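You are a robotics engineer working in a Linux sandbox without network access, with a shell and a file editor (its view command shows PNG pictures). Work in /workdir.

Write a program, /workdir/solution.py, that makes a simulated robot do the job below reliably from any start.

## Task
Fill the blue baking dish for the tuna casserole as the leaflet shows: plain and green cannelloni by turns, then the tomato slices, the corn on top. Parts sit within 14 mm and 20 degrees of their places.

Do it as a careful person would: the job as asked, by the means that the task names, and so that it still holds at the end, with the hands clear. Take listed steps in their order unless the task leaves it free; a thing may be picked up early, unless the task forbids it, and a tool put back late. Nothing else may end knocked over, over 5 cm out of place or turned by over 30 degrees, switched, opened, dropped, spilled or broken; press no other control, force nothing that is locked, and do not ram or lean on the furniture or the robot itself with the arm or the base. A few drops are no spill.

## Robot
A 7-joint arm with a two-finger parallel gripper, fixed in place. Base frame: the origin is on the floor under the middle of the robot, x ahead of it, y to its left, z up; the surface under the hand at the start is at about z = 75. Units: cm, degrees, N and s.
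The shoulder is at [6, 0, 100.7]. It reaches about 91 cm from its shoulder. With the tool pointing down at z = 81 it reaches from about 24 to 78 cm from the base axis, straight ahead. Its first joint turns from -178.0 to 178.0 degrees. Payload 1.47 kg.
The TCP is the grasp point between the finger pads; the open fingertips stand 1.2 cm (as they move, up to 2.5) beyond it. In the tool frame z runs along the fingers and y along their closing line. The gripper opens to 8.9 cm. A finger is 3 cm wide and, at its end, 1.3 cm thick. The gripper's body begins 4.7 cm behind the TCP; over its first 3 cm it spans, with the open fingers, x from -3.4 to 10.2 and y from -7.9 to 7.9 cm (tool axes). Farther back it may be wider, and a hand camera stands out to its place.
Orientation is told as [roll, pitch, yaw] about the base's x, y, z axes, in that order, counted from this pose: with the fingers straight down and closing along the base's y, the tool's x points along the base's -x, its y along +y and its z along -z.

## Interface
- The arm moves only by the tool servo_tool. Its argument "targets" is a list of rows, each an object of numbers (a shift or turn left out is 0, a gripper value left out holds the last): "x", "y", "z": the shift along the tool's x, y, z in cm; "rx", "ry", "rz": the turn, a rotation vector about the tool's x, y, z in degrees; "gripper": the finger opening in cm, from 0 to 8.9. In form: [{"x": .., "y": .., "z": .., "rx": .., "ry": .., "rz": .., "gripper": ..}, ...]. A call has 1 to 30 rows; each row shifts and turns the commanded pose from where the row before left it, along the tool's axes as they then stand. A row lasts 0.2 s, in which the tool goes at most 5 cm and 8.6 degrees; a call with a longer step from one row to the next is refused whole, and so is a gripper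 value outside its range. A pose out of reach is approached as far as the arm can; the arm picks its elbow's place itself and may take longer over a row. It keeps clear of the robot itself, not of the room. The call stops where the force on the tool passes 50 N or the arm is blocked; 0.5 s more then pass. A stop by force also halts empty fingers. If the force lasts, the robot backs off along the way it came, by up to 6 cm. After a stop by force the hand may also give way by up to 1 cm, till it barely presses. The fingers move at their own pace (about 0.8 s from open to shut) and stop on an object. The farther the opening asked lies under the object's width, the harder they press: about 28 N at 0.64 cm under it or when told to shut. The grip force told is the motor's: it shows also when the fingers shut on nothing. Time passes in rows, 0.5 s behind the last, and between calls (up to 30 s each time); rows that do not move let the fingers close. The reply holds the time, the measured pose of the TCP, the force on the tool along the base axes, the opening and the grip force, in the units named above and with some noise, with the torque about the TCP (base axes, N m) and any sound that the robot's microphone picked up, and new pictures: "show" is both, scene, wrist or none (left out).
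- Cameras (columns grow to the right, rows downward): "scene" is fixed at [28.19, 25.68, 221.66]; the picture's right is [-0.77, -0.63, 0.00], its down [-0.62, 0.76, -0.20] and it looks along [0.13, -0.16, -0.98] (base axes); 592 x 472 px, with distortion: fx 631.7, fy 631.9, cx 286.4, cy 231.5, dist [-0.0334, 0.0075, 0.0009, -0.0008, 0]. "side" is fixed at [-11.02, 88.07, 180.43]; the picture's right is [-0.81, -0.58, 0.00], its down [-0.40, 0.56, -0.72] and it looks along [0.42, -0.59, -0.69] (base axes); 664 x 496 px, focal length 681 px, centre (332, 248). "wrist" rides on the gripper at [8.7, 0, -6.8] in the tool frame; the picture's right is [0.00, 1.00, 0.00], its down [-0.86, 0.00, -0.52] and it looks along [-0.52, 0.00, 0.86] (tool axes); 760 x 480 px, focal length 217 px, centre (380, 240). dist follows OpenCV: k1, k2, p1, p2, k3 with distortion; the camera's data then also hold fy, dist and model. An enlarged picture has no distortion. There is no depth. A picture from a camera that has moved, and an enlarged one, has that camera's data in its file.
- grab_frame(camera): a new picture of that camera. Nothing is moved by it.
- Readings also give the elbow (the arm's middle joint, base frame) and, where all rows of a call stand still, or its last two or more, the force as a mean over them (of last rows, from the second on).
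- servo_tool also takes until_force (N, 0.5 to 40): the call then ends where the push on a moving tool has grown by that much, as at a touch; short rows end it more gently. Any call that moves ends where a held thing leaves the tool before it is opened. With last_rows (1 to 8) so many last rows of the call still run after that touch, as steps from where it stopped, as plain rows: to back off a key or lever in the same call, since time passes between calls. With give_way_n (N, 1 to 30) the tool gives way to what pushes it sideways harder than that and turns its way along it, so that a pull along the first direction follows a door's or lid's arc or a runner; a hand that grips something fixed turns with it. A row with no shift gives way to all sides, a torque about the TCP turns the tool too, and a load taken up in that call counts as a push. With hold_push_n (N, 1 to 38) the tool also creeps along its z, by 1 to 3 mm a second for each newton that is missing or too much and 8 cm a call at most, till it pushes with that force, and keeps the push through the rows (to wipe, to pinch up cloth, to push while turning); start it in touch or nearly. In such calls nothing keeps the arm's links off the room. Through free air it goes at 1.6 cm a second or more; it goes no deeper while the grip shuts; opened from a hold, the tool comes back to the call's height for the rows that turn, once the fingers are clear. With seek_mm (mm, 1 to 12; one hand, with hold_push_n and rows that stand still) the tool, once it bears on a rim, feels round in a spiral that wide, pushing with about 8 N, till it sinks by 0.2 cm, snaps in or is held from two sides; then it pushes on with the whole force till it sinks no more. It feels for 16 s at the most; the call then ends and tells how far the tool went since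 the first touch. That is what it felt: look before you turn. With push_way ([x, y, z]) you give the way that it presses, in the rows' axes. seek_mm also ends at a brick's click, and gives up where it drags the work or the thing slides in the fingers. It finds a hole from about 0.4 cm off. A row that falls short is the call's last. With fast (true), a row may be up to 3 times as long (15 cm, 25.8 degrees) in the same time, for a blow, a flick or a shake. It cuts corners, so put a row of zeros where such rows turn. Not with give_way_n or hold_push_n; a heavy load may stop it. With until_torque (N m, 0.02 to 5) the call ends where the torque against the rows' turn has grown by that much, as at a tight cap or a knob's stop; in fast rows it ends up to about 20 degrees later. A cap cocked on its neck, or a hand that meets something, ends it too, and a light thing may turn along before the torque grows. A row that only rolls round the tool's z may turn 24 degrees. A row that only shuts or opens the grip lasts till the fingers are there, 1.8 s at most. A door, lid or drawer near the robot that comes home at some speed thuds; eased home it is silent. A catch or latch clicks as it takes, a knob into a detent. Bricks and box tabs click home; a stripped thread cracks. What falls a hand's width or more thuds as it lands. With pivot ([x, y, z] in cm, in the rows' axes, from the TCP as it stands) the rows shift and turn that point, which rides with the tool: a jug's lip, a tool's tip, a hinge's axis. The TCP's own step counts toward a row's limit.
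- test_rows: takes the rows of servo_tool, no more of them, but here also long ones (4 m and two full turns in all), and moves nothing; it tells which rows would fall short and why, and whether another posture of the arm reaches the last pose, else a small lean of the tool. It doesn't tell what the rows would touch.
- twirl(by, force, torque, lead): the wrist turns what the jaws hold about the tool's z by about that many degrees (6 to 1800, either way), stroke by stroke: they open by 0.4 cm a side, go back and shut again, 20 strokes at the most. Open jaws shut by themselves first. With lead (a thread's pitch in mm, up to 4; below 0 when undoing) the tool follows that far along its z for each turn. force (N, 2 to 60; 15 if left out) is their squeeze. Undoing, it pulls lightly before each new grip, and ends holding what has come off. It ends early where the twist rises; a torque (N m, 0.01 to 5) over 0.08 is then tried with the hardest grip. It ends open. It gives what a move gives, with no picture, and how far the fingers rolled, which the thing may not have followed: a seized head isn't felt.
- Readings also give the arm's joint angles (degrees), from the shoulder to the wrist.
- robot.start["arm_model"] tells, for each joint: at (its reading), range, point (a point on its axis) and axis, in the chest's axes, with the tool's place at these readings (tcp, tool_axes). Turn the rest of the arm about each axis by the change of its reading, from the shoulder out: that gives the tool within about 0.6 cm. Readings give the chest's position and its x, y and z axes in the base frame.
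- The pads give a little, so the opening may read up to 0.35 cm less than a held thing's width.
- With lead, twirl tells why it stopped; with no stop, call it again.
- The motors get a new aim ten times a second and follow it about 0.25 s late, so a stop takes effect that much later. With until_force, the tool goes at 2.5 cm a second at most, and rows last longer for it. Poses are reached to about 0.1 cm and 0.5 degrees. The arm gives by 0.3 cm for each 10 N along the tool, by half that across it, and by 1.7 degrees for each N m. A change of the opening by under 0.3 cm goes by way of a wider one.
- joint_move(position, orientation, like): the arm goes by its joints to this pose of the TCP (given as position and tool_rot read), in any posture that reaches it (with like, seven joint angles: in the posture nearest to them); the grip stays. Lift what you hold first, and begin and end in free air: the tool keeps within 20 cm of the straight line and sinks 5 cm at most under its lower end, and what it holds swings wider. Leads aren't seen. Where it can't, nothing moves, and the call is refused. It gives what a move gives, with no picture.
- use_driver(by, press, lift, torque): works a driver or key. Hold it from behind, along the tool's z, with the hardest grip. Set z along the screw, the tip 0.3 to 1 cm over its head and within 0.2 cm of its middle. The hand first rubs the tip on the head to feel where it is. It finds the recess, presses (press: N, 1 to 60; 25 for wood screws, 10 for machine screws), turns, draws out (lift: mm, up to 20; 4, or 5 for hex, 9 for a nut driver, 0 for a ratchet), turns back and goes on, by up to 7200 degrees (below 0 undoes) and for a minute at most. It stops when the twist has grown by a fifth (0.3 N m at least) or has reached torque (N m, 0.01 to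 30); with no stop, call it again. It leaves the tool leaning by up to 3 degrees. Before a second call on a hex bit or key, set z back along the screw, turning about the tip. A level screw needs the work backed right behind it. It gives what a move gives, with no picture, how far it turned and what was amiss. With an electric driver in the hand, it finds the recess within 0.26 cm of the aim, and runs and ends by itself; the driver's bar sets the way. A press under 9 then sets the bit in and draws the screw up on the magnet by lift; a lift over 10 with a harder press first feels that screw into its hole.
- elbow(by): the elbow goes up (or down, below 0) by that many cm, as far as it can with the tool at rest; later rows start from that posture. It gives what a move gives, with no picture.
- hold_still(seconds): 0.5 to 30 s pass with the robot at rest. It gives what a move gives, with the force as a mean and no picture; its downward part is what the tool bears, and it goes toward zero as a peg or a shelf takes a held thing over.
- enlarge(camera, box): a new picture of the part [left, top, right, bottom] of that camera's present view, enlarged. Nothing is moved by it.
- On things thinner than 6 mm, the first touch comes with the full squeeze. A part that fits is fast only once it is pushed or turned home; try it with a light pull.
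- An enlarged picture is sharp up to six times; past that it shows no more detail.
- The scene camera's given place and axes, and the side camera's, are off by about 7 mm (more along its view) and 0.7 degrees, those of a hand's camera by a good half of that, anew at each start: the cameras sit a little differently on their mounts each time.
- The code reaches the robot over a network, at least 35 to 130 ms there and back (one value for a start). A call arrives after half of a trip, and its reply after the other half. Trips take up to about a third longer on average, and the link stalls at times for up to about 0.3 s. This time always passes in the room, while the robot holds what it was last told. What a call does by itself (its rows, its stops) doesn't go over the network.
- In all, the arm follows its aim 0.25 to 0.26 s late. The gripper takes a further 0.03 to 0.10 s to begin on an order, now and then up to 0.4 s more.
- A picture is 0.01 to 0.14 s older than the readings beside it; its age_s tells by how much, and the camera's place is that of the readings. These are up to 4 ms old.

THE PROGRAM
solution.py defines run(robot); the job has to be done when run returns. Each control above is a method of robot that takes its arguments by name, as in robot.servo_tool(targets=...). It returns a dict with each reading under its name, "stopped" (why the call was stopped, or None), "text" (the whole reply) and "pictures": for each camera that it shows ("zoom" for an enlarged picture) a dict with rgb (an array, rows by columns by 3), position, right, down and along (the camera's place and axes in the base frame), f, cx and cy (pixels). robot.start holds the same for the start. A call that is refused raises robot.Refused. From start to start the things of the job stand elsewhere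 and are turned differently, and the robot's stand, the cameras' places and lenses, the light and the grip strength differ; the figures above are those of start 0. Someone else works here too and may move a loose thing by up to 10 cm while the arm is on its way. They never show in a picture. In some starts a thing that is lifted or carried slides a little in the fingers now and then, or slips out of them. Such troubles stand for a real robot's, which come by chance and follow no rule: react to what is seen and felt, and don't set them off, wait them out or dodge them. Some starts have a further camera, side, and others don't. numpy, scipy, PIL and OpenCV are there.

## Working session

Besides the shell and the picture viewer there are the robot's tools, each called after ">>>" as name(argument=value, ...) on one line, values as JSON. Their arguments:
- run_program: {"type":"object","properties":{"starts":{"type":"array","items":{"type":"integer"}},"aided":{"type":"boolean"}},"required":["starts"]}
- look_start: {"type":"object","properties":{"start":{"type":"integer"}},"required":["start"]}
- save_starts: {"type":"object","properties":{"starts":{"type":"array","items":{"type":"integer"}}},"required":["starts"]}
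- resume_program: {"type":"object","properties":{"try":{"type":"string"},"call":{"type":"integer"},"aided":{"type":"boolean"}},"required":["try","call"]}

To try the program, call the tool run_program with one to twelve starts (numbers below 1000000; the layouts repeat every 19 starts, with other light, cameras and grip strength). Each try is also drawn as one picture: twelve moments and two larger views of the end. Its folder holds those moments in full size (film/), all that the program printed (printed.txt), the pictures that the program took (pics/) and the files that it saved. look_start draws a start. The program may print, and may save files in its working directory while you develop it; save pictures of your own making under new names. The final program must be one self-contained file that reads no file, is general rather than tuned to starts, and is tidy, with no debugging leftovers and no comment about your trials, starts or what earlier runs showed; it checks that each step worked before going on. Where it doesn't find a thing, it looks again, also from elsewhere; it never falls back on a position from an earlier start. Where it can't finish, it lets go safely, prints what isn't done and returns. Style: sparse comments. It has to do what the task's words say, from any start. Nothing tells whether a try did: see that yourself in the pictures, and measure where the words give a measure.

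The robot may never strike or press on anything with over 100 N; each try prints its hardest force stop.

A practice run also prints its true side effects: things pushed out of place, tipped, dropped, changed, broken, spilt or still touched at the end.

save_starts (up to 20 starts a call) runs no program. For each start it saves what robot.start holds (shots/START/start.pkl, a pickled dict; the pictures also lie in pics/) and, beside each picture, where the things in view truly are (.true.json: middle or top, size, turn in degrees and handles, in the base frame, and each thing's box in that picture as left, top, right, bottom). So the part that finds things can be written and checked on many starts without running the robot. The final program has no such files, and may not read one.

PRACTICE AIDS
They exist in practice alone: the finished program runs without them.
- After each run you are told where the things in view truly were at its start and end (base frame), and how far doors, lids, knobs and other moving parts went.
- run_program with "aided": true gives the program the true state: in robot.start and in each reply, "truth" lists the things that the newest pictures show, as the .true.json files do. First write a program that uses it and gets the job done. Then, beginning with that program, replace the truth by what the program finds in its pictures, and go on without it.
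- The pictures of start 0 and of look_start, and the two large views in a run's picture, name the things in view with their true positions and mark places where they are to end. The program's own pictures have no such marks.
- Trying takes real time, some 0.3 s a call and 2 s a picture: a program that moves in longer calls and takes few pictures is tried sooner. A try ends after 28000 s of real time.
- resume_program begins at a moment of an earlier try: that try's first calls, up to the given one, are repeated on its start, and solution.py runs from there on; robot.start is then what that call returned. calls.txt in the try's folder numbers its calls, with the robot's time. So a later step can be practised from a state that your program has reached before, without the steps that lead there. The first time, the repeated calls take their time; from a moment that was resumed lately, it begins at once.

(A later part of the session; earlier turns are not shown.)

```bash
cd /workdir; cat src/d_job.py
```

```text
# ---------------------------------------------------------------- the job

class Setback(Exception):
    """A step didn't work and has to be tried afresh."""


def layers():
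    """The leaflet's places in the dish's frame, whose x points right as seen from the front."""
    grid = [(x, y) for y in (2.8, -2.8) for x in (-7.0, 7.0, 0.0)]
    return {"cannelloni": [lying((3.5 * i - 8.75, 0, 1.8), 90, TUBES[i % 2]) for i in range(6)],
            "tomato slices": [lying((x, y, 3.5), 0, "tomato") for x, y in grid],
            "corn": [lying((x, y, 4.9), 0, "corn") for x, y in grid]}


def sits_at(part, place, tolerance):
    twist = abs(wrap(part.yaw - place.yaw, 180)) if part.kind in TUBES else 0.0
    return (part.kind == place.kind and flat_distance(part.at, place.at) < tolerance
            and abs(part.at[2] - place.at[2]) < 0.8 * tolerance
            and np.hypot(twist, part.tilt) < 14 * tolerance)


def settled(part, level, view):
    """One picture tells height poorly, so a part that seems near this level is taken to be at it."""
    error = part.at[2] - level
    if part.kind in TUBES and error < -0.6:
        # A tube that rests on its shoulder is narrower, and so seems farther off.
        return slid_to(part, level + 0.3, view).moved((0, 0, 0, 42, 0, 0))
    return slid_to(part, level, view) if error < 0.4 * SIZE[part.kind][2] + 0.1 else part


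def lying_on(part, others):
    return [other for other in others
            if other.at[2] > part.at[2] + 0.3 * SIZE[part.kind][2]
            and distance_to(part, other.world(corners(other.kind))).min() < 1.0]


class Cook:
    def __init__(self, robot):
        self.arm = Arm(robot)
        self.mount, self.wood = np.zeros(6), None
        self.dish = self.leaflet = None
        self.parts = []
        self.wanted = list(SIZE)
        self.places = []
        self.held = self.taken_from = None
        self.cleared = []
        self.failed_grasps = []
        self.corrections = Counter()

    # Moving and looking

    def things(self, but=None):
        return [thing for thing in (self.dish, self.leaflet, *self.parts) if thing and thing is not but]

    def in_dish(self, part):
        return bool(within(self.dish, part.at))

    def check(self, arrived=True):
        if self.held and self.arm.opening < gripped_width(self.held.kind) - 1.25:
            lost, self.held = self.arm.tool.carrying(self.held), None
            self.arm.grip(gripped_width(lost.kind))
            z = TABLE + 1.5 + (self.places[0].at[2] if self.in_dish(lost) else 0.0)
            self.parts.append(lying(at_height(lost.at, z), lost.yaw, lost.kind))
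            raise Setback(f"the {lost.kind} part slipped out")
        if not arrived:
            raise Setback(self.arm.reply["stopped"])

    def travel(self, goal, opening=None, **options):
        widest = max(self.arm.opening, opening or 0.0)
        self.check(self.arm.follow(route(self.arm.tool, goal, widest, self.things(), self.held), opening))
        self.check(self.arm.go(goal, **options))
        if np.linalg.norm(self.arm.tool.at - goal.at) > 1.0 or angle_between(self.arm.tool, goal) > 4:
            raise Setback("the arm fell short")

    def look(self, goal, opening=None):
        self.travel(goal, opening, show="wrist")
        view = View(self.arm.reply["pictures"]["wrist"], self.arm.tool, self.arm.opening, self.mount, self.wood)
        self.wood = view.wood
        return view

    def look_out(self, around, radius=47.0, lean=25.0):
        return self.look(stance(radius, around, SURVEY_HEIGHT, 0.0, *heading(around)[:2] * lean))

    def rise(self, height):
        """Draw back along the fingers till the TCP is at this height."""
        tool = self.arm.tool
        if tool.at[2] < height:
            back = min(10.0, (height - tool.at[2]) / abs(tool.axes[2, 2]))
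            self.check(self.arm.go(tool.moved(UP * -back), stride=2.5))

    # Finding things

    def get_ready(self):
        tool = self.arm.tool
        self.arm.follow([Pose(tool.at + UP * rise, tool.axes)
                         for rise in np.arange(1.0, SURVEY_HEIGHT + 4 - tool.at[2], 2.0)] or [tool])
        self.arm.unwind(stance(45.0, 20.0, SURVEY_HEIGHT + 3, 0.0, *heading(20.0)[:2] * 25))
        self.dish = self.search_dish(20.0)
        views = [self.look_out(azimuth(self.dish.at) + side) for side in (35, 0, -35)]
        self.leaflet = find_leaflet(views, self.dish)[0]
        self.calibrate_camera()
        for view in views:
            view.remount(self.mount)
        self.leaflet = find_leaflet(views, self.dish)[0]
        if self.dish.axes[:, 0] @ self.leaflet.axes[:, 0] < 0:
            self.dish = lying(self.dish.at, self.dish.yaw + 180, "dish")
        for view in views:
            self.take_stock(view, self.dish.at, 65.0, forget=False)

    def search_dish(self, around):
        for side, radius in ((0, 47), (40, 47), (-40, 47), (0, 36), (70, 42), (-70, 42)):
            dish = find_dish(self.look_out(around + side, radius), SHOULDER, 85.0, self.load())
            if dish:
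                return dish
        raise Setback("the dish can't be found")

    def calibrate_camera(self):
        for _ in range(4):
            around, views = azimuth(self.dish.at), []
            for twist, z in ((-75, 92.0), (0, 97.0), (75, 92.0)):
                at = at_height(self.dish.at - 3 * heading(around + twist), z)
                views.append(self.look(Pose(at, tool_axes(around + twist))))
            dish = find_dish(views[1], self.dish.at, 28.0)
            if dish:
                mount, dish, share = calibrate(dish, views, self.mount)
                if share > 0.82:
                    self.mount, self.dish = mount, dish
                    return
            self.dish = self.search_dish(around)
        raise Setback("the camera can't be set up on the dish")

    def load(self):
        return [self.arm.tool.carrying(self.held)] if self.held else []

    def track_dish(self, view):
        """Find the dish anew; its contents go with it. Returns how far it has moved."""
        old = self.dish
        dish = find_dish(view, old.at, 28.0, [self.leaflet, *self.load()], [old])
        found_nearby = dish is not None
        dish = dish or self.search_dish(azimuth(old.at))
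        dish = lying(dish.at, old.yaw + wrap(dish.yaw - old.yaw, 180), "dish")
        self.parts = [dish.carrying(old.relative(part)) if self.in_dish(part) else part for part in self.parts]
        self.dish = dish
        return flat_distance(dish.at, old.at) + abs(wrap(dish.yaw - old.yaw)) / 6 if found_nearby else np.inf

    def covers(self, part):
        """What may hide a part in this place."""
        if top_of(part) > TABLE + DISH_RIM + 0.2:
            return [self.leaflet]
        return [replace(self.dish, kind="rim")] if self.in_dish(part) else [self.dish, self.leaflet]

    def parts_on_table(self, view, middle, radius):
        return [part for kind in self.wanted
                for part in find_parts(view, kind, middle, radius, TABLE + 0.5, [self.dish, self.leaflet])
                if not self.in_dish(part) and flat_distance(part.at, SHOULDER) < 92]

    def parts_in_dish(self, view):
        """Parts of the present layer's kinds in the dish or on its rim."""
        found, level = [], TABLE + self.places[0].at[2]
        for kind in sorted(self.kinds()):
            high = [part for part in find_parts(view, kind, self.dish.at, 19.0, TABLE + DISH_RIM - 1, [self.leaflet])
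                    if top_of(part) > TABLE + DISH_RIM + 0.2 and distance_to(self.dish, part.at) < 7]
            low = find_parts(view, kind, self.dish.at, 17.0, level - SIZE[kind][2] / 2, [replace(self.dish, kind="rim")])
            found += high + [settled(part, level, view) for part in low
                             if self.in_dish(part) and not any(coincide(part, other, 1.5) for other in high)]
        return found

    def take_stock(self, view, middle, radius, inside=False, forget=True):
        """Bring the list of parts up to date, in the dish or outside it; returns those seen."""
        found = self.parts_in_dish(view) if inside else self.parts_on_table(view, middle, radius)

        def outdated(old):
            if any(coincide(part, old, 2.0 if inside else 2.5) for part in found):
                return True
            return (forget and old.kind in (self.kinds() if inside else self.wanted)
                    and self.in_dish(old) == inside and flat_distance(old.at, middle) < radius - 5
                    and (inside or top_of(old) < TABLE + DISH_RIM)
                    and view.in_sight(old, view.hidden(self.covers(old) + lying_on(old, found))) > 0.85)

        self.parts = [part for part in self.parts if not outdated(part)] + found
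        return found

    def kinds(self):
        return {place.kind for place in self.places}

    def layer(self):
        return [part for part in self.parts if part.kind in self.kinds() and self.in_dish(part)]

    def look_into_dish(self, along=0.0, height=89.5):
        for _ in range(4):
            options = []
            for facing in (self.dish.yaw + 90, self.dish.yaw - 90):
                at = at_height(self.dish.world((along, 0, 0)) - 4.5 * heading(facing), height)
                tool = Pose(at, tool_axes(facing))
                twist = posture(tool)[3]
                options.append((2 * abs(twist) + abs(twist - posture(self.arm.tool)[3]), tool))
            view = self.look(min(options, key=lambda option: option[0])[1])
            if self.track_dish(view) < 2.5:
                return view
        raise Setback("the dish doesn't stay in sight")

    def inspect(self):
        """See what lies in the present layer, from several sides where something is missing."""
        count = len(self.layer())
        for along, height in ((0.0, 89.5), (6.0, 92.0), (-6.0, 92.0)):
            view = self.look_into_dish(along, height)
            self.take_stock(view, self.dish.at, 17.0, inside=True, forget=along == 0)
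            if len(self.layer()) >= count:
                return

    def choose(self, kind):
        """The loose part of this kind that is easiest to take; looks round if none is known."""
        around = azimuth(self.dish.at)
        lookouts = [(0, 47, 25), (-35, 47, 25), (35, 47, 25), (-25, 33, 0), (25, 33, 0),
                    (-25, 62, 20), (25, 62, 20), (-60, 45, 10), (60, 45, 10), None]
        for lookout in lookouts:
            loose = [part for part in self.parts if part.kind == kind and not self.in_dish(part)]
            if loose:
                return cheapest([(0.05 * flat_distance(part.at, self.dish.at), part) for part in loose],
                                lambda part: min(50.0, self.best_grasp(part)[0]))[1]
            if lookout:
                self.take_stock(self.look_out(around + lookout[0], *lookout[1:]), self.dish.at, 65.0)
        raise Setback(f"no {kind} part is found within reach")

    # Picking and placing

    def sight(self, part, view):
        """The part, or its nearest like, as this close view shows it."""
        inside = self.in_dish(part)
        seen = [other for other in self.take_stock(view, part.at, 17.0, inside) if other.kind == part.kind]
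        nearest = min(seen, key=lambda other: flat_distance(other.at, part.at), default=None)
        if nearest and flat_distance(nearest.at, part.at) < 2.5:
            return nearest
        self.parts = self.parts_but(part)
        fitted, share = fit_part(part, [view], self.covers(part))
        if share > 0.6:
            self.parts.append(fitted)
            return fitted
        if nearest and not inside:
            return nearest
        raise Setback(f"the {part.kind} part isn't where it was")

    def parts_but(self, part):
        return [other for other in self.parts if other is not part]

    def best_grasp(self, part, views=()):
        return plan_grasp(part, self.things(part), views, self.arm.tool, self.failed_grasps)

    def plan_move(self, part, place, views):
        """Grasp the part if there is room; else push it home, or to where there is room."""
        cost, move = self.best_grasp(part, views)
        scene, target = (self.things(part), self.arm.tool, self.failed_grasps), self.dish.carrying(place)
        push = None
        if cost > 4 and sits_at(replace(part, at=at_height(target.at, part.at[2])), target, 1.2):
            shift = at_height(target.at - part.at, 0.0)
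            push = plan_push(part, shift, *scene)[1] if np.linalg.norm(shift) < 3.0 else None
        if cost > 10 and not push:
            push = plan_freeing(part, *scene)
        if not (push or move):
            self.parts = self.parts_but(part)
            raise Setback(f"there's no room to grasp the {part.kind} part")
        return push or move

    def approach(self, part, place):
        """Close in on the part till two views agree on it. Returns it and the move."""
        views = []
        for _ in range(6):
            move = self.plan_move(part, place, views)
            if len(views) == 2:
                return part, move
            self.failed_grasps.append(move.tool)
            view = self.look(move.tool.moved(UP * (-4.5 if views else -10.0)), move.opening)
            self.failed_grasps.pop()
            seen = self.sight(part, view)
            views = [*views, view] if flat_distance(seen.at, part.at) < 1.2 else [view]
            part = seen
            if len(views) == 2:
                both, share = fit_part(part, views, self.covers(part))
                if share > 0.5:
                    part.at, part.axes = both.at, both.axes
        raise Setback(f"the {part.kind} part doesn't keep still")

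    def push(self, part, move):
        self.failed_grasps.append(move.tool)
        self.travel(move.tool.moved(UP * -3.5), move.opening)
        # Fingers that can't get low behind the part have to bear on it.
        bearing_on = move.tool.world(fingertips(0.0))[:, 2].min() > top_of(part) - 0.6
        if self.arm.feel(move.tool.moved(UP * 0.5 * bearing_on)) > 1.3:
            raise Setback(f"the fingers are held up behind the {part.kind} part")
        end = Pose(self.arm.tool.at + move.shift - UP * 0.15 * bearing_on, move.tool.axes)
        self.arm.go(end, stride=0.25, until_force=10.0)
        part.at = part.at + move.shift
        self.lift_off()

    def pick(self, part, move):
        tool, opening, width = move.tool, move.opening, gripped_width(part.kind)
        self.failed_grasps.append(tool)
        self.travel(tool.moved(UP * -3.5), opening)
        # The fingertips swing forward as they close. For thin parts the table is felt for first.
        swing = tip_reach(width) - tip_reach(opening)
        beyond = 0.0 if part.kind in TUBES else swing + 0.65
        short = self.arm.feel(tool.moved(UP * beyond))
        if short > (0.6 if part.kind in TUBES else 1.0):
            raise Setback(f"a finger is held up beside the {part.kind} part")
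        if beyond or self.arm.reply["stopped"]:
            back = max(swing + 0.15, beyond - short - 0.15 if part.tilt >= 4 else 0.0)
            self.arm.go(self.arm.tool.moved(UP * -back))
        self.arm.grip(width - 1.5)
        if not width - 1.1 < self.arm.opening < width + 0.3:
            self.arm.grip(opening)
            raise Setback(f"the fingers missed the {part.kind} part")
        self.parts = self.parts_but(part)
        self.held, self.taken_from = as_gripped(self.arm.tool, part), self.arm.tool
        self.check(self.arm.go(plan_lift(self.arm.tool, self.held, self.things()), stride=1.0))
        if self.arm.reply["ft_force"][2] < -6.0:
            self.arm.go(self.taken_from, stride=1.0)
            self.let_go()
            raise Setback(f"the {part.kind} part is caught")
        self.rise(CARRY_HEIGHT + 2.0)
        self.failed_grasps.pop()
        if part.tilt < 4 and tool.tilt < 4 and not self.in_dish(part):
            self.cleared.append(lying(part.at, part.yaw, part.kind))

    def held_askew(self):
        """Whether the part had to be taken so awkwardly that it is better gripped anew."""
        up = self.held.axes[:, 2]
        return (abs(up[1]) > np.sin(np.radians(8)) or abs(up[0]) > np.sin(np.radians(22))
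                or abs(self.held.local(np.zeros(3))[0]) > 3.6 or self.held_on_edge())

    def held_on_edge(self):
        return self.held.kind in TUBES and self.arm.opening < 2.85

    def park(self):
        """Set the part down where another has lain. Returns whether there was such a place."""
        options = []
        for spot in self.cleared:
            roomy = spot.kind in TUBES or self.held.kind not in TUBES
            if roomy and all(distance_to(thing, spot.at) > 3.0 for thing in self.things()):
                lift = (SIZE[self.held.kind][2] - SIZE[spot.kind][2]) / 2
                # A tube held on edge is set down rolled over, to fall flat.
                change = (0, 0, lift + 0.5, 30, 0, 0) if self.held_on_edge() else (0, 0, lift)
                aim = replace(spot.moved(np.array(change)), kind=self.held.kind)
                cost, release = plan_release(aim, self.held, self.things(), self.arm.tool)
                if release and reach_margin(Pose(aim.at, tool_axes(azimuth(aim.at)))) > 4:
                    options.append((cost + 0.03 * flat_distance(aim.at, self.arm.tool.at), aim, release[0]))
        if not options:
            return False
        _, aim, tool = min(options, key=lambda option: option[0])
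        self.travel(Pose(tool.at + UP * 6, tool.axes))
        short = self.arm.feel(Pose(tool.at - UP * 0.6, tool.axes))
        self.check()
        if short > 1.8:
            self.cleared = [spot for spot in self.cleared if flat_distance(spot.at, aim.at) > 1]
            self.lift_off()
            return self.park()
        self.let_go()
        self.rise(CARRY_HEIGHT + 2.0)
        return True

    def aim_for(self, place, attempt):
        """Where to let go: a little off the walls, tubes clear of each other, corn on its slice."""
        x, y, z = place.at
        others = [self.dish.relative(part) for part in self.parts if self.in_dish(part)]
        if place.kind in TUBES:
            # The tubes lie closer than drawn, which leaves room for a finger beside the last.
            tubes = [part.at[0] for part in others if part.kind in TUBES and part.at[2] < z + 1.0]
            least = max((other + 3.2 for other in tubes if x - 5 < other < x - 1.5), default=-np.inf)
            most = min((other - 3.2 for other in tubes if x + 1.5 < other < x + 5), default=np.inf)
            wanted = np.clip(0.949 * x, least, most) if least < most else (least + most) / 2
            x = np.clip(wanted, max(x - 0.9, -8.35), min(x + 0.9, 8.35))
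        else:
            below = [part.at for part in others if part.kind == "tomato" and flat_distance(part.at, place.at) < 1.5]
            x, y = (place.at[:2] + below[0][:2]) / 2 if below else (0.975 * x, 1.03 * y)
        return self.dish.carrying(replace(place, at=np.array([x * (1 - 0.025 * attempt), y, z])))

    def hover(self, place, attempt):
        """Carry the part over its place and see how it hangs. Returns the release and the way out."""
        looked = False
        for _ in range(6):
            aim = self.aim_for(place, attempt)
            way = UP - 0.012 * place.at[0] * self.dish.axes[:, 0]
            release = plan_release(aim, self.held, self.things(), self.arm.tool, way)[1]
            if release is None:
                raise Setback("the place is out of reach")
            tool, fall = release
            above = Pose(tool.at + way * (CARRY_HEIGHT - aim.at[2] - fall), tool.axes)
            if looked and flat_distance(above.at, self.arm.tool.at) < 2.0 and angle_between(above, self.arm.tool) < 25:
                self.travel(above)
                return tool, fall, way
            view = self.look(above)
            held, share = fit_held(self.load()[0], view)
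            if share > 0.4:
                self.held = view.tool.relative(held)
            looked = self.track_dish(view) < 2.5
        raise Setback("the hand can't be lined up with the place")

    def put(self, place):
        for attempt in range(3):
            tool, fall, way = self.hover(place, attempt)
            beyond = 0.0 if fall else 0.5
            short = self.arm.feel(Pose(tool.at - way * beyond, tool.axes)) - beyond
            self.check()
            if short < (0.7 if attempt < 2 else 1.6):
                self.let_go(fall)
                self.lift_off(way)
                return
            self.lift_off(way)
        raise Setback("something is in the way in the dish")

    def let_go(self, fall=0.0):
        part, self.held = self.load()[0], None
        self.parts.append(replace(part, at=part.at - UP * fall))
        self.arm.grip(self.arm.opening + RELEASE_GAP)

    def lift_off(self, way=UP):
        tool = self.arm.tool
        self.check(self.arm.go(Pose(tool.at + way * (CARRY_HEIGHT + 2.5 - tool.at[2]), tool.axes), stride=2.0))

    def put_back(self):
        if not self.park():
            self.travel(self.taken_from.moved(UP * -8.0))
            self.arm.feel(self.taken_from.moved(UP * 0.3))
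            self.check()
            self.let_go()
            self.rise(CARRY_HEIGHT + 2.0)

    # The layers

    def review(self):
        """Look into the dish. Returns the places still to fill and the parts that sit at none."""
        self.inspect()
        strays, unfilled = self.layer(), []
        for place in self.places:
            tolerance = min(1.15 + 0.1 * self.corrections[place], 1.35)
            right = [part for part in strays if sits_at(part, self.dish.carrying(place), tolerance)]
            if right:
                strays.remove(right[0])
            else:
                unfilled.append(place)
        return unfilled, [part for part in strays if any(place.kind == part.kind for place in unfilled)]

    def improve(self, unfilled, strays):
        """Move one part: a stray in the dish if there is one, else the next in the leaflet's order."""
        if strays:
            part = max(strays, key=lambda stray: stray.at[2])
            place = min((place for place in unfilled if place.kind == part.kind),
                        key=lambda place: flat_distance(self.dish.world(place.at), part.at))
            self.corrections[place] += 1
        else:
            place = unfilled[0]
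            part = self.choose(place.kind)
        part, move = self.approach(part, place)
        if move.shift is not None:
            self.push(part, move)
            return
        # A part that lay on others is set aside till these have been looked at.
        piled = self.in_dish(part) and self.dish.local(part.at)[2] > place.at[2] + 0.6
        self.pick(part, move)
        if not ((piled or self.held_askew()) and self.park()):
            self.put(place)

    def fill(self, places):
        """Lay one layer. Returns the places that are left unfilled."""
        self.places, self.failed_grasps = places, []
        unfilled = places
        for _ in range(4 * len(places) + 6):
            try:
                self.rise(CARRY_HEIGHT)
                if self.held:
                    self.put_back()
                unfilled, strays = self.review()
                if not unfilled:
                    break
                self.improve(unfilled, strays)
            except Setback as setback:
                print(f"Trying again: {setback}.")
        self.wanted = [kind for kind in self.wanted if kind not in self.kinds()]
        return unfilled

    def withdraw(self):
        if self.held:
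            self.put_back()
        self.rise(CARRY_HEIGHT + 2.0)
        self.travel(stance(36.0, azimuth(self.arm.tool.at), 103.0))


def run(robot):
    cook, left = Cook(robot), layers()
    try:
        cook.get_ready()
        for name, places in layers().items():
            left[name] = cook.fill(places)
            if left[name]:
                break
    except (Setback, robot.Refused) as trouble:
        print(f"Giving up: {trouble}.")
    try:
        cook.withdraw()
    except (Setback, robot.Refused) as trouble:
        print(f"The hand couldn't withdraw fully: {trouble}.")
    missing = [f"{name} ({len(places)} places)" for name, places in left.items() if places]
    print("Not done: " + ", ".join(missing) + "." if missing else "The dish is filled.")
```

```bash
cd /workdir; cat src/z_dev.py dev/sub.py dev/lg.sh dev/stu.py dev/ev4.py dev/sh4.py dev/exp2.py dev/study_core.py
```

```text
# ======== development tail (not part of the final program)
import pickle, time, traceback, builtins
np.set_printoptions(precision=2, suppress=True, linewidth=200)
_KN = {'plain': 'plain', 'spina': 'green', 'tomat': 'tomato', 'corn ': 'corn', 'blue ': 'dish'}
_LOG, _LOOKS, _ST = [], [], dict(cook=None, calls=0)
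def _log(*a):
    c = _ST['cook']; t = c.arm.reply['clock'] if c else 0
    _LOG.append('%5.0f #%d ' % (t, _ST['calls']) + ' '.join(str(x) for x in a))
def print(*a):
    _log('>>', *a); _ST['prints'] = _ST.get('prints', 0) + 1
    if _ST['prints'] < 5 or not str(a[0]).startswith('Trying'): builtins.print(*a)
def _truth(cook, part):
    T = [t for t in cook.arm.reply.get('truth') or [] if _KN.get(t['name'][:5]) == part.kind]
    if not T: return None
    t = min(T, key=lambda t: flat_distance(t['centre'], part.at))
    return t if flat_distance(t['centre'], part.at) < 4 else None
def _err(cook, part):
    t = _truth(cook, part)
    if t is None: return 'n/a'
    c = np.array(t['centre'], float)
    if part.kind == 'dish': c[2] = TABLE
    yaw = wrap(part.yaw - t['yaw'] - (90 if part.kind in TUBES else 0), 180) if part.kind in ('dish', *TUBES) else 0
    return '%s yaw %.0f tilt %.0f/%s' % ((part.at - c) @ cook.arm.tool.axes, yaw, part.tilt, t['tilt'])
def _wrap(cls, name, after):
    f = getattr(cls, name)
    def g(self, *a, **k):
        r = f(self, *a, **k); after(self, r, *a, **k); return r
    setattr(cls, name, g)
def _init(self, r, *a): _ST['cook'] = self
_wrap(Cook, '__init__', _init)
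def _read(self, r, reply):
    _ST['calls'] += 1
    s = reply.get('stopped')
    if s and 'as much as was asked' not in s: _log('STOP', s[:150], self.tool.at, reply['ft_force'], self.opening)
    if 'sound' in reply and reply['sound']: _log('SOUND', reply['sound'])
_wrap(Arm, 'read', _read)
def _look(self, v, *a, **k):
    _LOOKS.append(dict(call=_ST['calls'] - 1, p=v.tool.at, R=v.tool.axes, opening=v.opening, mount=self.mount, truth=self.arm.reply.get('truth'),
        things=[(t.kind, t.at, t.axes) for t in self.things()], held=self.held and (self.held.kind, self.held.at, self.held.axes), wood=self.wood))
_wrap(Cook, 'look', _look)
_wrap(Cook, 'get_ready', lambda s, r: _log('READY mount', s.mount, 'dish', s.dish.at[:2], '%.0f' % s.dish.yaw, 'leaflet', s.leaflet.at[:2], '%.0f' % s.leaflet.yaw, {k: sum(p.kind == k for p in s.parts) for k in SIZE}))
_wrap(Cook, 'approach', lambda s, r, p, pl: _log('PICK' if r[1].shift is None else 'PUSH %s' % (r[1].shift @ s.dish.axes)[:2], r[0].kind, s.dish.local(r[0].at), 'err', _err(s, r[0]), 'post', posture(r[1].tool)[[0, 3, 4, 5]].round(), r[1].opening, 'J', np.round(s.arm.reply['joint angles']).astype(int), 'E', np.round(s.arm.reply['elbow']).astype(int)))
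_wrap(Cook, 'park', lambda s, r: _log('PARK', r))
_wrap(Arm, 'feel', lambda s, r, g: _log('  feel short %.2f' % r, 'off', g.local(s.tool.at)[:2], 'F', s.reply['ft_force'], 'touch' if s.reply['stopped'] else ''))
_wrap(Arm, 'grip', lambda s, r, o: _log('  grip %.2f -> %.2f' % (o, s.opening), s.reply['grasp_force'], 'F', s.reply['ft_force']))
def _hover(s, r, place, attempt):
    tool, fall, way = r; q = s.dish.relative(tool.carrying(s.held))
    _log('PUT', place.at[:2], 'at', q.at, 'tilt %.0f fall %.1f' % (q.tilt, fall), 'held', s.held.at, 'post', posture(tool)[[0, 3, 4, 5]].round())
_wrap(Cook, 'hover', _hover)
def _track(s, r, v):
    if r > 0.5: _log('  dish moved %.1f' % r)
    if s.held: _log('  over: dish', _err(s, s.dish), '| held', _err(s, s.load()[0]))
_wrap(Cook, 'track_dish', _track)
def _inspect(s, r):
    out = []
    for p in s.layer():
        pl = min((pl for pl in s.places if pl.kind == p.kind), key=lambda pl: flat_distance(s.dish.world(pl.at), p.at))
        t = _truth(s, p); d = [t for t in s.arm.reply.get('truth') or [] if t['name'][:4] == 'blue']
        tr = ''
        if t and d:
            D = lying(at_height(d[0]['centre'], TABLE), s.dish.yaw + wrap(d[0]['yaw'] - s.dish.yaw, 180)); tr = '(%.1f)' % np.linalg.norm(D.local(t['centre']) - pl.at)
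        e = s.dish.local(p.at) - pl.at
        out.append((pl.at[1], pl.at[0], '%s%.1f,%.1f,%.1f/%.0f%s' % (p.kind[0], *e, p.tilt, tr)))
    _log('SEE', *[o[2] for o in sorted(out)])
_wrap(Cook, 'inspect', _inspect)
_fit_held = fit_held
def fit_held(part, view):
    r = _fit_held(part, view); d = part.relative(r[0])
    _log('  held change', d.at, '%.0f' % angle_between(part, r[0]), 'share %.2f' % r[1]); return r
PROVOKE = 0.0
_rng = np.random.default_rng()
_follow = Arm.follow
def follow(self, poses, opening=None, **options):
    c = _ST['cook']
    if c and c.held and len(poses) > 3 and not options and _rng.random() < PROVOKE:
        near = [i for i, p in enumerate(poses[:-1]) if box_distance(c.dish.local(p.carrying(c.held).at)[:2], DISH_OUTER) < 4.5 and p.at[2] > 84]
        if near and flat_distance(poses[0].at, poses[-1].at) > 5:
            k = int(_rng.choice(near)); rows = []; w = gripped_width(c.held.kind)
            for a, b in itertools.pairwise([self.tool, *poses[:k + 1]]):
                step = a.relative(b); rows.append(dict(zip(("x", "y", "z", "rx", "ry", "rz"), np.r_[step.at, Rotation.from_matrix(step.axes).as_rotvec(degrees=True)].tolist())))
            rows += [dict(gripper=w + 1.0), {}, dict(gripper=w - 1.5), {}]
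            if len(rows) <= 30:
                self.read(self.robot.servo_tool(targets=rows)); _log('PROVOKED at', c.dish.local(c.load()[0].at), c.held.kind); return True
    return _follow(self, poses, opening, **options)
Arm.follow = follow
_run = run
def run(robot):
    t0 = time.process_time()
    try: _run(robot)
    except Exception: _log(traceback.format_exc()); builtins.print(traceback.format_exc()[-600:])
    _log('END cpu %.0f' % (time.process_time() - t0))
    open('log.txt', 'w').write('\n'.join(_LOG) + '\n'); pickle.dump(_LOOKS, open('looks.pkl', 'wb'))
def sub(p,*pairs):
    p='/workdir/src/'+p; s=open(p).read()
    for a,b in pairs:
        assert s.count(a)==1,(p,a,s.count(a))
        s=s.replace(a,b)
    open(p,'w').write(s)
def between(p,a,b,new):
    p='/workdir/src/'+p; s=open(p).read(); i=s.index(a); j=s.index(b,i) if b else len(s)
    open(p,'w').write(s[:i]+new+s[j:])
#!/bin/bash
# lg.sh run [from to] : compact log
f=$(ls -d /workdir/runs/*$1 | tail -1)/log.txt
awk -v a=${2:-0} -v b=${3:-99999} '{n=substr($2,2)+0} n>=a && n<=b' $f | sed -E 's/ +/ /g; s/\[ /[/g; s/ \]/]/g; s/; the commanded pose[a-z ,]*//; s/ J \[.*//; s/stopped in row/row/; s/Trying again: //' | cut -c1-${W:-170}
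from lk import *
@functools.cache
def studies(r): return pickle.load(open(rundir(r)+'/studies.pkl','rb'))
def sview(v,zoom=False):
    p=dict(v['zoom' if zoom and 'zoom' in v else 'pic']); p['rgb']=cv2.imdecode(p['jpg'],1)[...,::-1]
    w=View(p,Pose(v['p'],v['R']),v['opening'],v['mount'],v['wood']); w.truth=v['truth']; w.call=0; return w
def crop(w,dish):
    px=w.project(dish.world(corners('dish'))); c=(px.min(0)+px.max(0))/2; h=int(min(240,max(np.ptp(px,axis=0)/(1.58,1))/2+5)); wd=int(h*1.58)
    c=np.clip(c,(wd,h),(760-wd,480-h)).astype(int); return (c[0]-wd,c[1]-h,c[0]+wd,c[1]+h)
ALL=[(r,i) for r in sorted(os.path.basename(os.path.dirname(f)) for f in glob.glob('/workdir/runs/*/studies.pkl')) for i in range(len(studies(r)))]
if __name__=='__main__':
    ims=[]
    for n,(r,i) in enumerate(ALL):
        s=studies(r)[i]; w=sview(s['views'][0],True); w.call=n
        if s['why']!='retry': ims.append(draw(w,[],1,False,crop(w,Pose(*s['dish'],'dish'))))
    print(len(ALL),len(ims)); sheet(ims,7,270)
from stu import *
import time
from multiprocessing import Pool
_refit=Evidence.refit
def refit(self,part,level):
    got=[]; bn=self.best_near; self.best_near=lambda *a: got.append(bn(*a)) or got[-1]
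    p=_refit(self,part,level); p.s=100*self.support(p); p.m=100*(self.support(got[0])-self.support(got[1])); return p
Evidence.refit=refit
ZOOM=int(os.environ.get('ZOOM',1)); NV=int(os.environ.get('NV',3)); BLIND=int(os.environ.get('BLIND',0))
def load(n):
    r,i=ALL[n]; s=studies(r)[i]; dish=Pose(*s['dish'],'dish'); V=[sview(v,ZOOM) for v in s['views'][:NV]]
    th=[Pose(a,x,k) for k,a,x in s['things'] if k!='dish']; mine=[t for t in th if t.kind in s['kinds'] and within(dish,t.at)]
    return s,dish,V,mine,[t for t in th if t not in mine and (t.kind in s['kinds'])]
def job(n):
    s,dish,V,mine,others=load(n); t0=time.time()
    P=study(V,dish,[] if BLIND else [m for m in mine if any(sits_at(m,dish.carrying(p),1.35) for L in layers().values() for p in L)],others,s['kinds'],75+s['level']); dt=time.time()-t0
    T=[t for t in truths(V[0]) if t.kind in s['kinds'] and within(dish,t.at)]; D=[t for t in truths(V[0]) if t.kind=='dish'][0]
    off=D.at-dish.at; out=[]; BAD=[]
    for t in T:
        p=min((p for p in P if p.kind==t.kind),key=lambda p:np.linalg.norm(p.at-t.at),default=None); tt=min(t.t['tilt'],180-t.t['tilt'])
        if p is None: out.append('MISS%s'%t.kind[0]); continue
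        e=p.at+off-t.at; bad=np.hypot(*e[:2])>.5 or abs(e[2])>.4 or abs(p.tilt-tt)>12
        if bad: BAD.append(1)
        if bad or os.environ.get('V'): out.append('%s%s z%.1f xy%.1f dz%.1f t%.0f/%d s%.0f m%.1f'%('!'*int(bad),t.kind[0],t.at[2]-75,np.hypot(*e[:2]),e[2],p.tilt,tt,getattr(p,'s',0),getattr(p,'m',0)))
    return n,'%d %.0fs %d/%d '%(n,dt,len(P),len(T))+' | '.join(out),P
if __name__=='__main__':
    N=[int(a) for a in sys.argv[1:]] or [n for n,(r,i) in enumerate(ALL) if studies(r)[i]['why']!='retry']
    with Pool(2) as Q: R=Q.map(job,N,1)
    for n,l,P in R: print(l)
    pickle.dump({n:P for n,l,P in R},open('ev4.pkl','wb'))
from ev4 import *
R=pickle.load(open('ev4.pkl','rb')); ims=[]
for n in map(int,sys.argv[1:]):
    s,dish,V,mine,others=load(n)
    for w,c in zip([*V[:3],V[1]],(0,0,0,1)): w.call=n; ims.append(draw(w,R[n],1,c,crop(w,dish)))
sheet(ims,4,470)

# ---- data gathering: drop parts into the dish, and take many views of the result
_STUDIES = []
def _enc(p):
    q = {k: v for k, v in p.items() if k != 'rgb'}
    q['jpg'] = cv2.imencode('.jpg', p['rgb'][..., ::-1], [cv2.IMWRITE_JPEG_QUALITY, 97, cv2.IMWRITE_JPEG_SAMPLING_FACTOR, cv2.IMWRITE_JPEG_SAMPLING_FACTOR_444])[1]
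    return q
def _study(c, why):
    out = []; before = [(t.kind, t.at, t.axes) for t in c.things()]
    def keep(v, name):
        rec = dict(name=name, p=v.tool.at, R=v.tool.axes, opening=v.opening, mount=c.mount, wood=c.wood, pic=_enc(c.arm.reply['pictures']['wrist']), truth=c.arm.reply.get('truth'))
        if name in ('0', '8', '-8'):
            px = v.project(c.dish.world(corners('dish'))); lo, hi = np.maximum(px.min(0) - 15, 0), np.minimum(px.max(0) + 15, (759, 479))
            rec['zoom'] = _enc(c.arm.robot.enlarge(camera='wrist', box=[int(x) for x in (*lo, *hi)])['pictures']['zoom']); _ST['calls'] += 1
        out.append(rec)
    for along in (0, 8, -8): keep(c.look_into_dish(along, 89.5 if along == 0 else 90.5), str(along))
    for facing in (c.dish.yaw, c.dish.yaw + 180):
        tool = Pose(at_height(c.dish.at - 0.7 * heading(facing), 90.5), tool_axes(facing))
        if abs(posture(tool)[3]) < 125: keep(c.look(tool), 'turn')
    _STUDIES.append(dict(why=why, views=out, things=before, kinds=sorted(c.kinds()), dish=(c.dish.at, c.dish.axes), call=_ST['calls'], level=c.places[0].at[2]))
    _log('STUDY', len(_STUDIES) - 1, why)
def fill(self, places):
    self.places, self.failed_grasps = places, []
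    tries = 0
    for _ in range(17):
        try:
            self.rise(CARRY_HEIGHT)
            if self.held: self.put_back()
            unfilled, strays = self.review()
            if not unfilled:
                _study(self, 'full'); break
            if strays and tries < 3:
                tries += 1
                if tries > 1: _study(self, 'retry')
                self.improve(unfilled, strays); continue
            tries = 0
            if _rng.random() < 0.55:
                place = unfilled[0]
                part, move = self.approach(self.choose(place.kind), place)
                if move.shift is not None: continue
                self.pick(part, move)
                tube = place.kind in TUBES
                x = _rng.uniform(-9, place.at[0] + 2 if tube else 9)
                aim = self.dish.carrying(lying((x, _rng.uniform(-3, 3) if tube else _rng.uniform(-4.5, 4.5), 9.5), 90 + (_rng.normal() * 25 if _rng.random() < .8 else 90)))
                facing = min((aim.yaw, aim.yaw + 180), key=lambda f: abs(wrap(f - azimuth(aim.at))))
                self.travel(Pose(at_height(aim.at, 86.5), tool_axes(facing, _rng.normal(size=2) * 4)))
                self.arm.grip(self.arm.opening + 1); self.arm.grip(gripped_width(place.kind) - 1.5)
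                try: self.check()
                except Setback: pass
                _study(self, 'drop')
            else:
                self.improve(unfilled, [])
        except Setback as s:
            print(f"Trying again: {s}.")
            if 'within reach' in str(s): break
    self.wanted = [kind for kind in self.wanted if kind not in self.kinds()]
    pickle.dump(_STUDIES, open('studies.pkl', 'wb'))
    return []
Cook.fill = fill
from sol import *
from scipy.ndimage import binary_fill_holes
from scipy.optimize import differential_evolution, minimize
import os
OPT=os.environ.get('OPT','de')
RANDOM = np.random.default_rng(0)


class Evidence:
    """What views from above the dish tell of a part of one kind, given the other things."""

    def __init__(self, views, kind, dish, others):
        self.views, self.kind, self.dish = views, kind, dish
        self.neighbours = [other for other in others if other.kind in SIZE and distance_to(dish, other.at) < 8]
        self.gains = []
        for view in views:
            own = view.maps[kind] * (1 - view.maps['dish'])
            if kind not in TUBES:
                own = np.maximum(own, binary_fill_holes(own > 0.5) * (1 - view.maps["green"]))
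            # Glare and tubes of the other colour may hide it, so they say little against it.
            excused = np.max([view.maps[c] for c in ("white", *(TUBES if kind in TUBES else ()))], axis=0)
            gain = own * (1 - 0.6 * view.hidden([replace(dish, kind="rim")])) - (1 - own) * (1 - 0.8 * excused)
            taken = view.hidden([other for other in others if other.kind in (kind, "leaflet")])
            self.gains.append(np.where(taken > 0, np.minimum(gain, 0) * (1 - view.hand), gain).astype(np.float32))
        half = SIZE[kind] / 2
        self.shell = corners(kind)[::2]
        self.core = np.vstack([self.shell[::4] * (1 - half[2] / half) * share for share in (1.0, 0.6, 0.2)])

    def support(self, part):
        """The area in cm² that it explains, less what speaks against it there."""
        points, total = part.world(self.shell), 0.0
        for view, gain in zip(self.views, self.gains):
            hull = cv2.convexHull(np.clip(view.project(points), 0, np.array(gain.shape[::-1]) - 1).astype(np.float32))
            x, y, width, height = cv2.boundingRect(hull)
            mask = cv2.fillConvexPoly(np.zeros((height, width), np.uint8), np.int32((hull - (x, y)) * 16), 1, shift=4)
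            total += cv2.mean(gain[y:y + height, x:x + width], mask)[0] * cv2.contourArea(hull) / view.scale(self.dish.at + 3 * UP) ** 2
        core = part.world(self.core)
        room = min(core[:, 2].min() - TABLE - 0.6, *(distance_to(thing, core).min() for thing in (self.dish, *self.neighbours)))
        return total / len(self.views) - 8 * max(0.0, SIZE[self.kind][2] / 2 - 0.15 - room)

    def climb(self, part, freedom, tries=400):
        """Improve a pose by random steps."""
        start = part
        best = (self.support(part), part)
        for size in np.geomspace(1.0, 0.06, tries):
            part = best[1].moved(RANDOM.normal(size=6) * freedom * size * (RANDOM.random(6) < 0.5))
            best = max(best, (self.support(part) - 0.1 * np.linalg.norm(part.at - start.at), part), key=lambda entry: entry[0])
        return best

    def refit(self, part, level):
        free = self.climb(part, np.array([1, 1, 1, 15, 15, 15]))
        flat = self.climb(lying(at_height(free[1].at, level), free[1].yaw, self.kind), np.array([1, 1, 0, 0, 0, 10]), 150)
        if OPT == 'de' and flat[0] < free[0] - 0.3:
            reach = np.array([1.5, 1.5, 2, 60, 30, 20] if self.kind in TUBES else [1.5, 1.5, 2, 60, 60, 0])
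            base = free[1]
            r = differential_evolution(lambda c: 0.01 * (p := base.moved(c * reach)).tilt - self.support(p), [(-1, 1)] * 6, x0=np.zeros(6), popsize=6, maxiter=50, polish=False, seed=0, tol=0.002)
            free = (self.support(base.moved(r.x * reach)), base.moved(r.x * reach))
        self.last = free[0] - flat[0]
        return flat if flat[0] > free[0] - MARGIN[self.kind] else free

    def search(self, level):
        """The best pose for one more part, from guesses all over the colour that is unexplained."""
        guesses = []
        for view, gain in zip(self.views, self.gains):
            rows, columns = np.nonzero(cv2.erode(gain, np.ones((5, 5), np.uint8)) > 0.5)
            for i in RANDOM.integers(len(rows), size=400) if len(rows) else ():
                at = view.camera.world((*((columns[i], rows[i]) - view.centre) / view.focal, 1.0))
                guess = slid_to(lying(at, RANDOM.uniform(0, 360), self.kind), level + abs(RANDOM.normal()) * 3, view)
                guesses.append(guess.moved(RANDOM.normal(size=6) * (0.7, 0.7, 0, 0, 50 * RANDOM.random(), 0)))
        best = sorted(guesses, key=self.support)[-8:]
        rough = [self.climb(guess, np.array([1.5, 1.5, 1.5, 25, 25, 25]), 200) for guess in best]
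        return self.refit(max(rough, key=lambda entry: entry[0])[1], level) if rough else (0.0, None)

MARGIN = dict(plain=1.5, green=1.5, tomato=1.0, corn=1.0)
LOG = []
def study(views, dish, parts, others, kinds, level):
    """The parts in the dish that best explain these views, starting from the believed ones."""
    def refitted(parts):
        for part in list(parts):
            parts = [other for other in parts if other is not part]
            e = Evidence(views, part.kind, dish, others + parts)
            support, part = e.refit(part, level)
            part.s, part.m = support, e.last
            parts += [part] * int(support > 0.06 * SIZE[part.kind][:2].prod())
        return parts

    parts = refitted(parts)
    for kind in sorted(kinds):
        for _ in range(6):
            support, part = Evidence(views, kind, dish, others + parts).search(level)
            if support < 0.12 * SIZE[kind][:2].prod():
                break
            parts.append(part)
    parts = refitted(parts)
    if os.environ.get('POL'):
        for p in parts:
            if abs(p.at[2] - level) > 0.01:
                q, share = fit_part(p, views, [o for o in parts if o.at[2] > p.at[2] + 0.3], reaches=(0.4, 0.3, 0.25))
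                if share > 0.4: p.at, p.axes = q.at, q.axes
    return parts
```

```bash
cd /workdir/dev; cat lk.py | head -70; export OMP_NUM_THREADS=1; V=1 python ev4.py 33 41 15 30; python sh4.py 33 41 15 30; ls ../view
```

```text
from sol import *
import pickle,json,glob,sys,os
np.set_printoptions(precision=2,suppress=True,linewidth=200)
KN={'plain':'plain','spina':'green','tomat':'tomato','corn ':'corn','blue ':'dish'}
COL={'plain':(255,255,160),'corn':(255,190,0),'green':(0,200,0),'tomato':(255,0,0),'dish':(0,60,255),'white':(190,190,190),'brown':(110,60,30)}
def rundir(r): return glob.glob(f'/workdir/runs/*{r}')[-1] if not os.path.isdir(str(r)) else r
def looks(r):
    L=pickle.load(open(rundir(r)+'/looks.pkl','rb')); F=sorted(glob.glob(rundir(r)+'/pics/*_wrist.png'),key=lambda f:int(os.path.basename(f).split('_')[0]))[1:]
    for l,f in zip(L,F): l['file']=f[:-4]
    return L
def getview(r,L):
    f=L['file']; p=json.load(open(f+'.json')); p['rgb']=cv2.imread(f+'.png')[...,::-1]
    w=View(p,Pose(L['p'],L['R']),L['opening'],L['mount'],L['wood']); w.things=[Pose(a,x,k) for k,a,x in L['things']]; w.truth=L['truth']; w.call=L['call']
    w.held=L['held'] and Pose(L['held'][1],L['held'][2],L['held'][0]); return w
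def at(r,call): return getview(r,[L for L in looks(r) if L['call']<=call][-1])
def classes(w):
    o=sum(w.maps[k][...,None]*np.array(c) for k,c in COL.items()); o=o*(1-.6*w.hand[...,None])+w.hand[...,None]*(60,0,60)
    return np.clip(o,0,255).astype(np.uint8)[...,::-1].copy()
def draw(w,things=(),z=2,cls=False,box=None,edges=False):
    im=cv2.resize(classes(w) if cls else w.rgb.astype(np.uint8)[...,::-1].copy(),None,fx=z,fy=z,interpolation=cv2.INTER_CUBIC)
    P=lambda p: tuple(np.int32(np.round((np.clip(p,-99,9999)+.5)*z-.5)))
    for t in things:
        if t.kind=='leaflet': continue
        for p in outline(w,t)[1]: cv2.circle(im,P(p),1,(255,0,255),-1)
        if edges:
            for p in find_edges(w,t,w.hand,.25)[1]: cv2.circle(im,P(p),1,(255,255,0),-1)
    if box: im=im[box[1]*z:box[3]*z,box[0]*z:box[2]*z].copy()
    cv2.putText(im,str(w.call),(4,20),0,.7,(255,0,255),2)
    return im
def sheet(ims,cols,wd=700,out='/workdir/view/a.png'):
    ims=[cv2.resize(i,(wd,int(wd*ims[0].shape[0]/ims[0].shape[1])),interpolation=cv2.INTER_AREA) for i in ims]
    while len(ims)%cols: ims.append(ims[0]*0)
    cv2.imwrite(out,np.vstack([np.hstack(ims[i:i+cols]) for i in range(0,len(ims),cols)]))
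def truths(w):
    out=[]
    for t in w.truth or []:
        k=KN.get(t['name'][:5])
        if not k: continue
        p=lying(t['centre'],t['yaw']+(90 if k in TUBES else 0),k); p.t=t
        if k=='dish': p.at[2]=75
        out.append(p)
    return out
if __name__=='__main__':
    r=sys.argv[1]; ws=[at(r,int(c)) for c in sys.argv[2:]]
    sheet([draw(w,w.things) for w in ws],min(len(ws),3 if len(ws)>4 else 2),600 if len(ws)>4 else 760)
33 39s 3/3 t z4.1 xy0.1 dz0.1 t32/34 s57 m21.0 | !t z3.5 xy0.2 dz1.1 t20/0 s24 m20.9 | !t z4.5 xy0.0 dz-0.4 t19/0 s39 m8.8
41 32s 3/1 !c z5.9 xy0.2 dz0.8 t30/0 s55 m65.1
15 19s 2/2 c z2.5 xy0.1 dz-0.1 t3/0 s44 m39.6 | !c z4.9 xy0.1 dz0.0 t0/23 s71 m2.9
30 15s 2/2 t z4.1 xy0.1 dz0.0 t33/34 s57 m21.2 | t z3.5 xy0.0 dz0.0 t0/0 s118 m0.0
a.png
b.png
```

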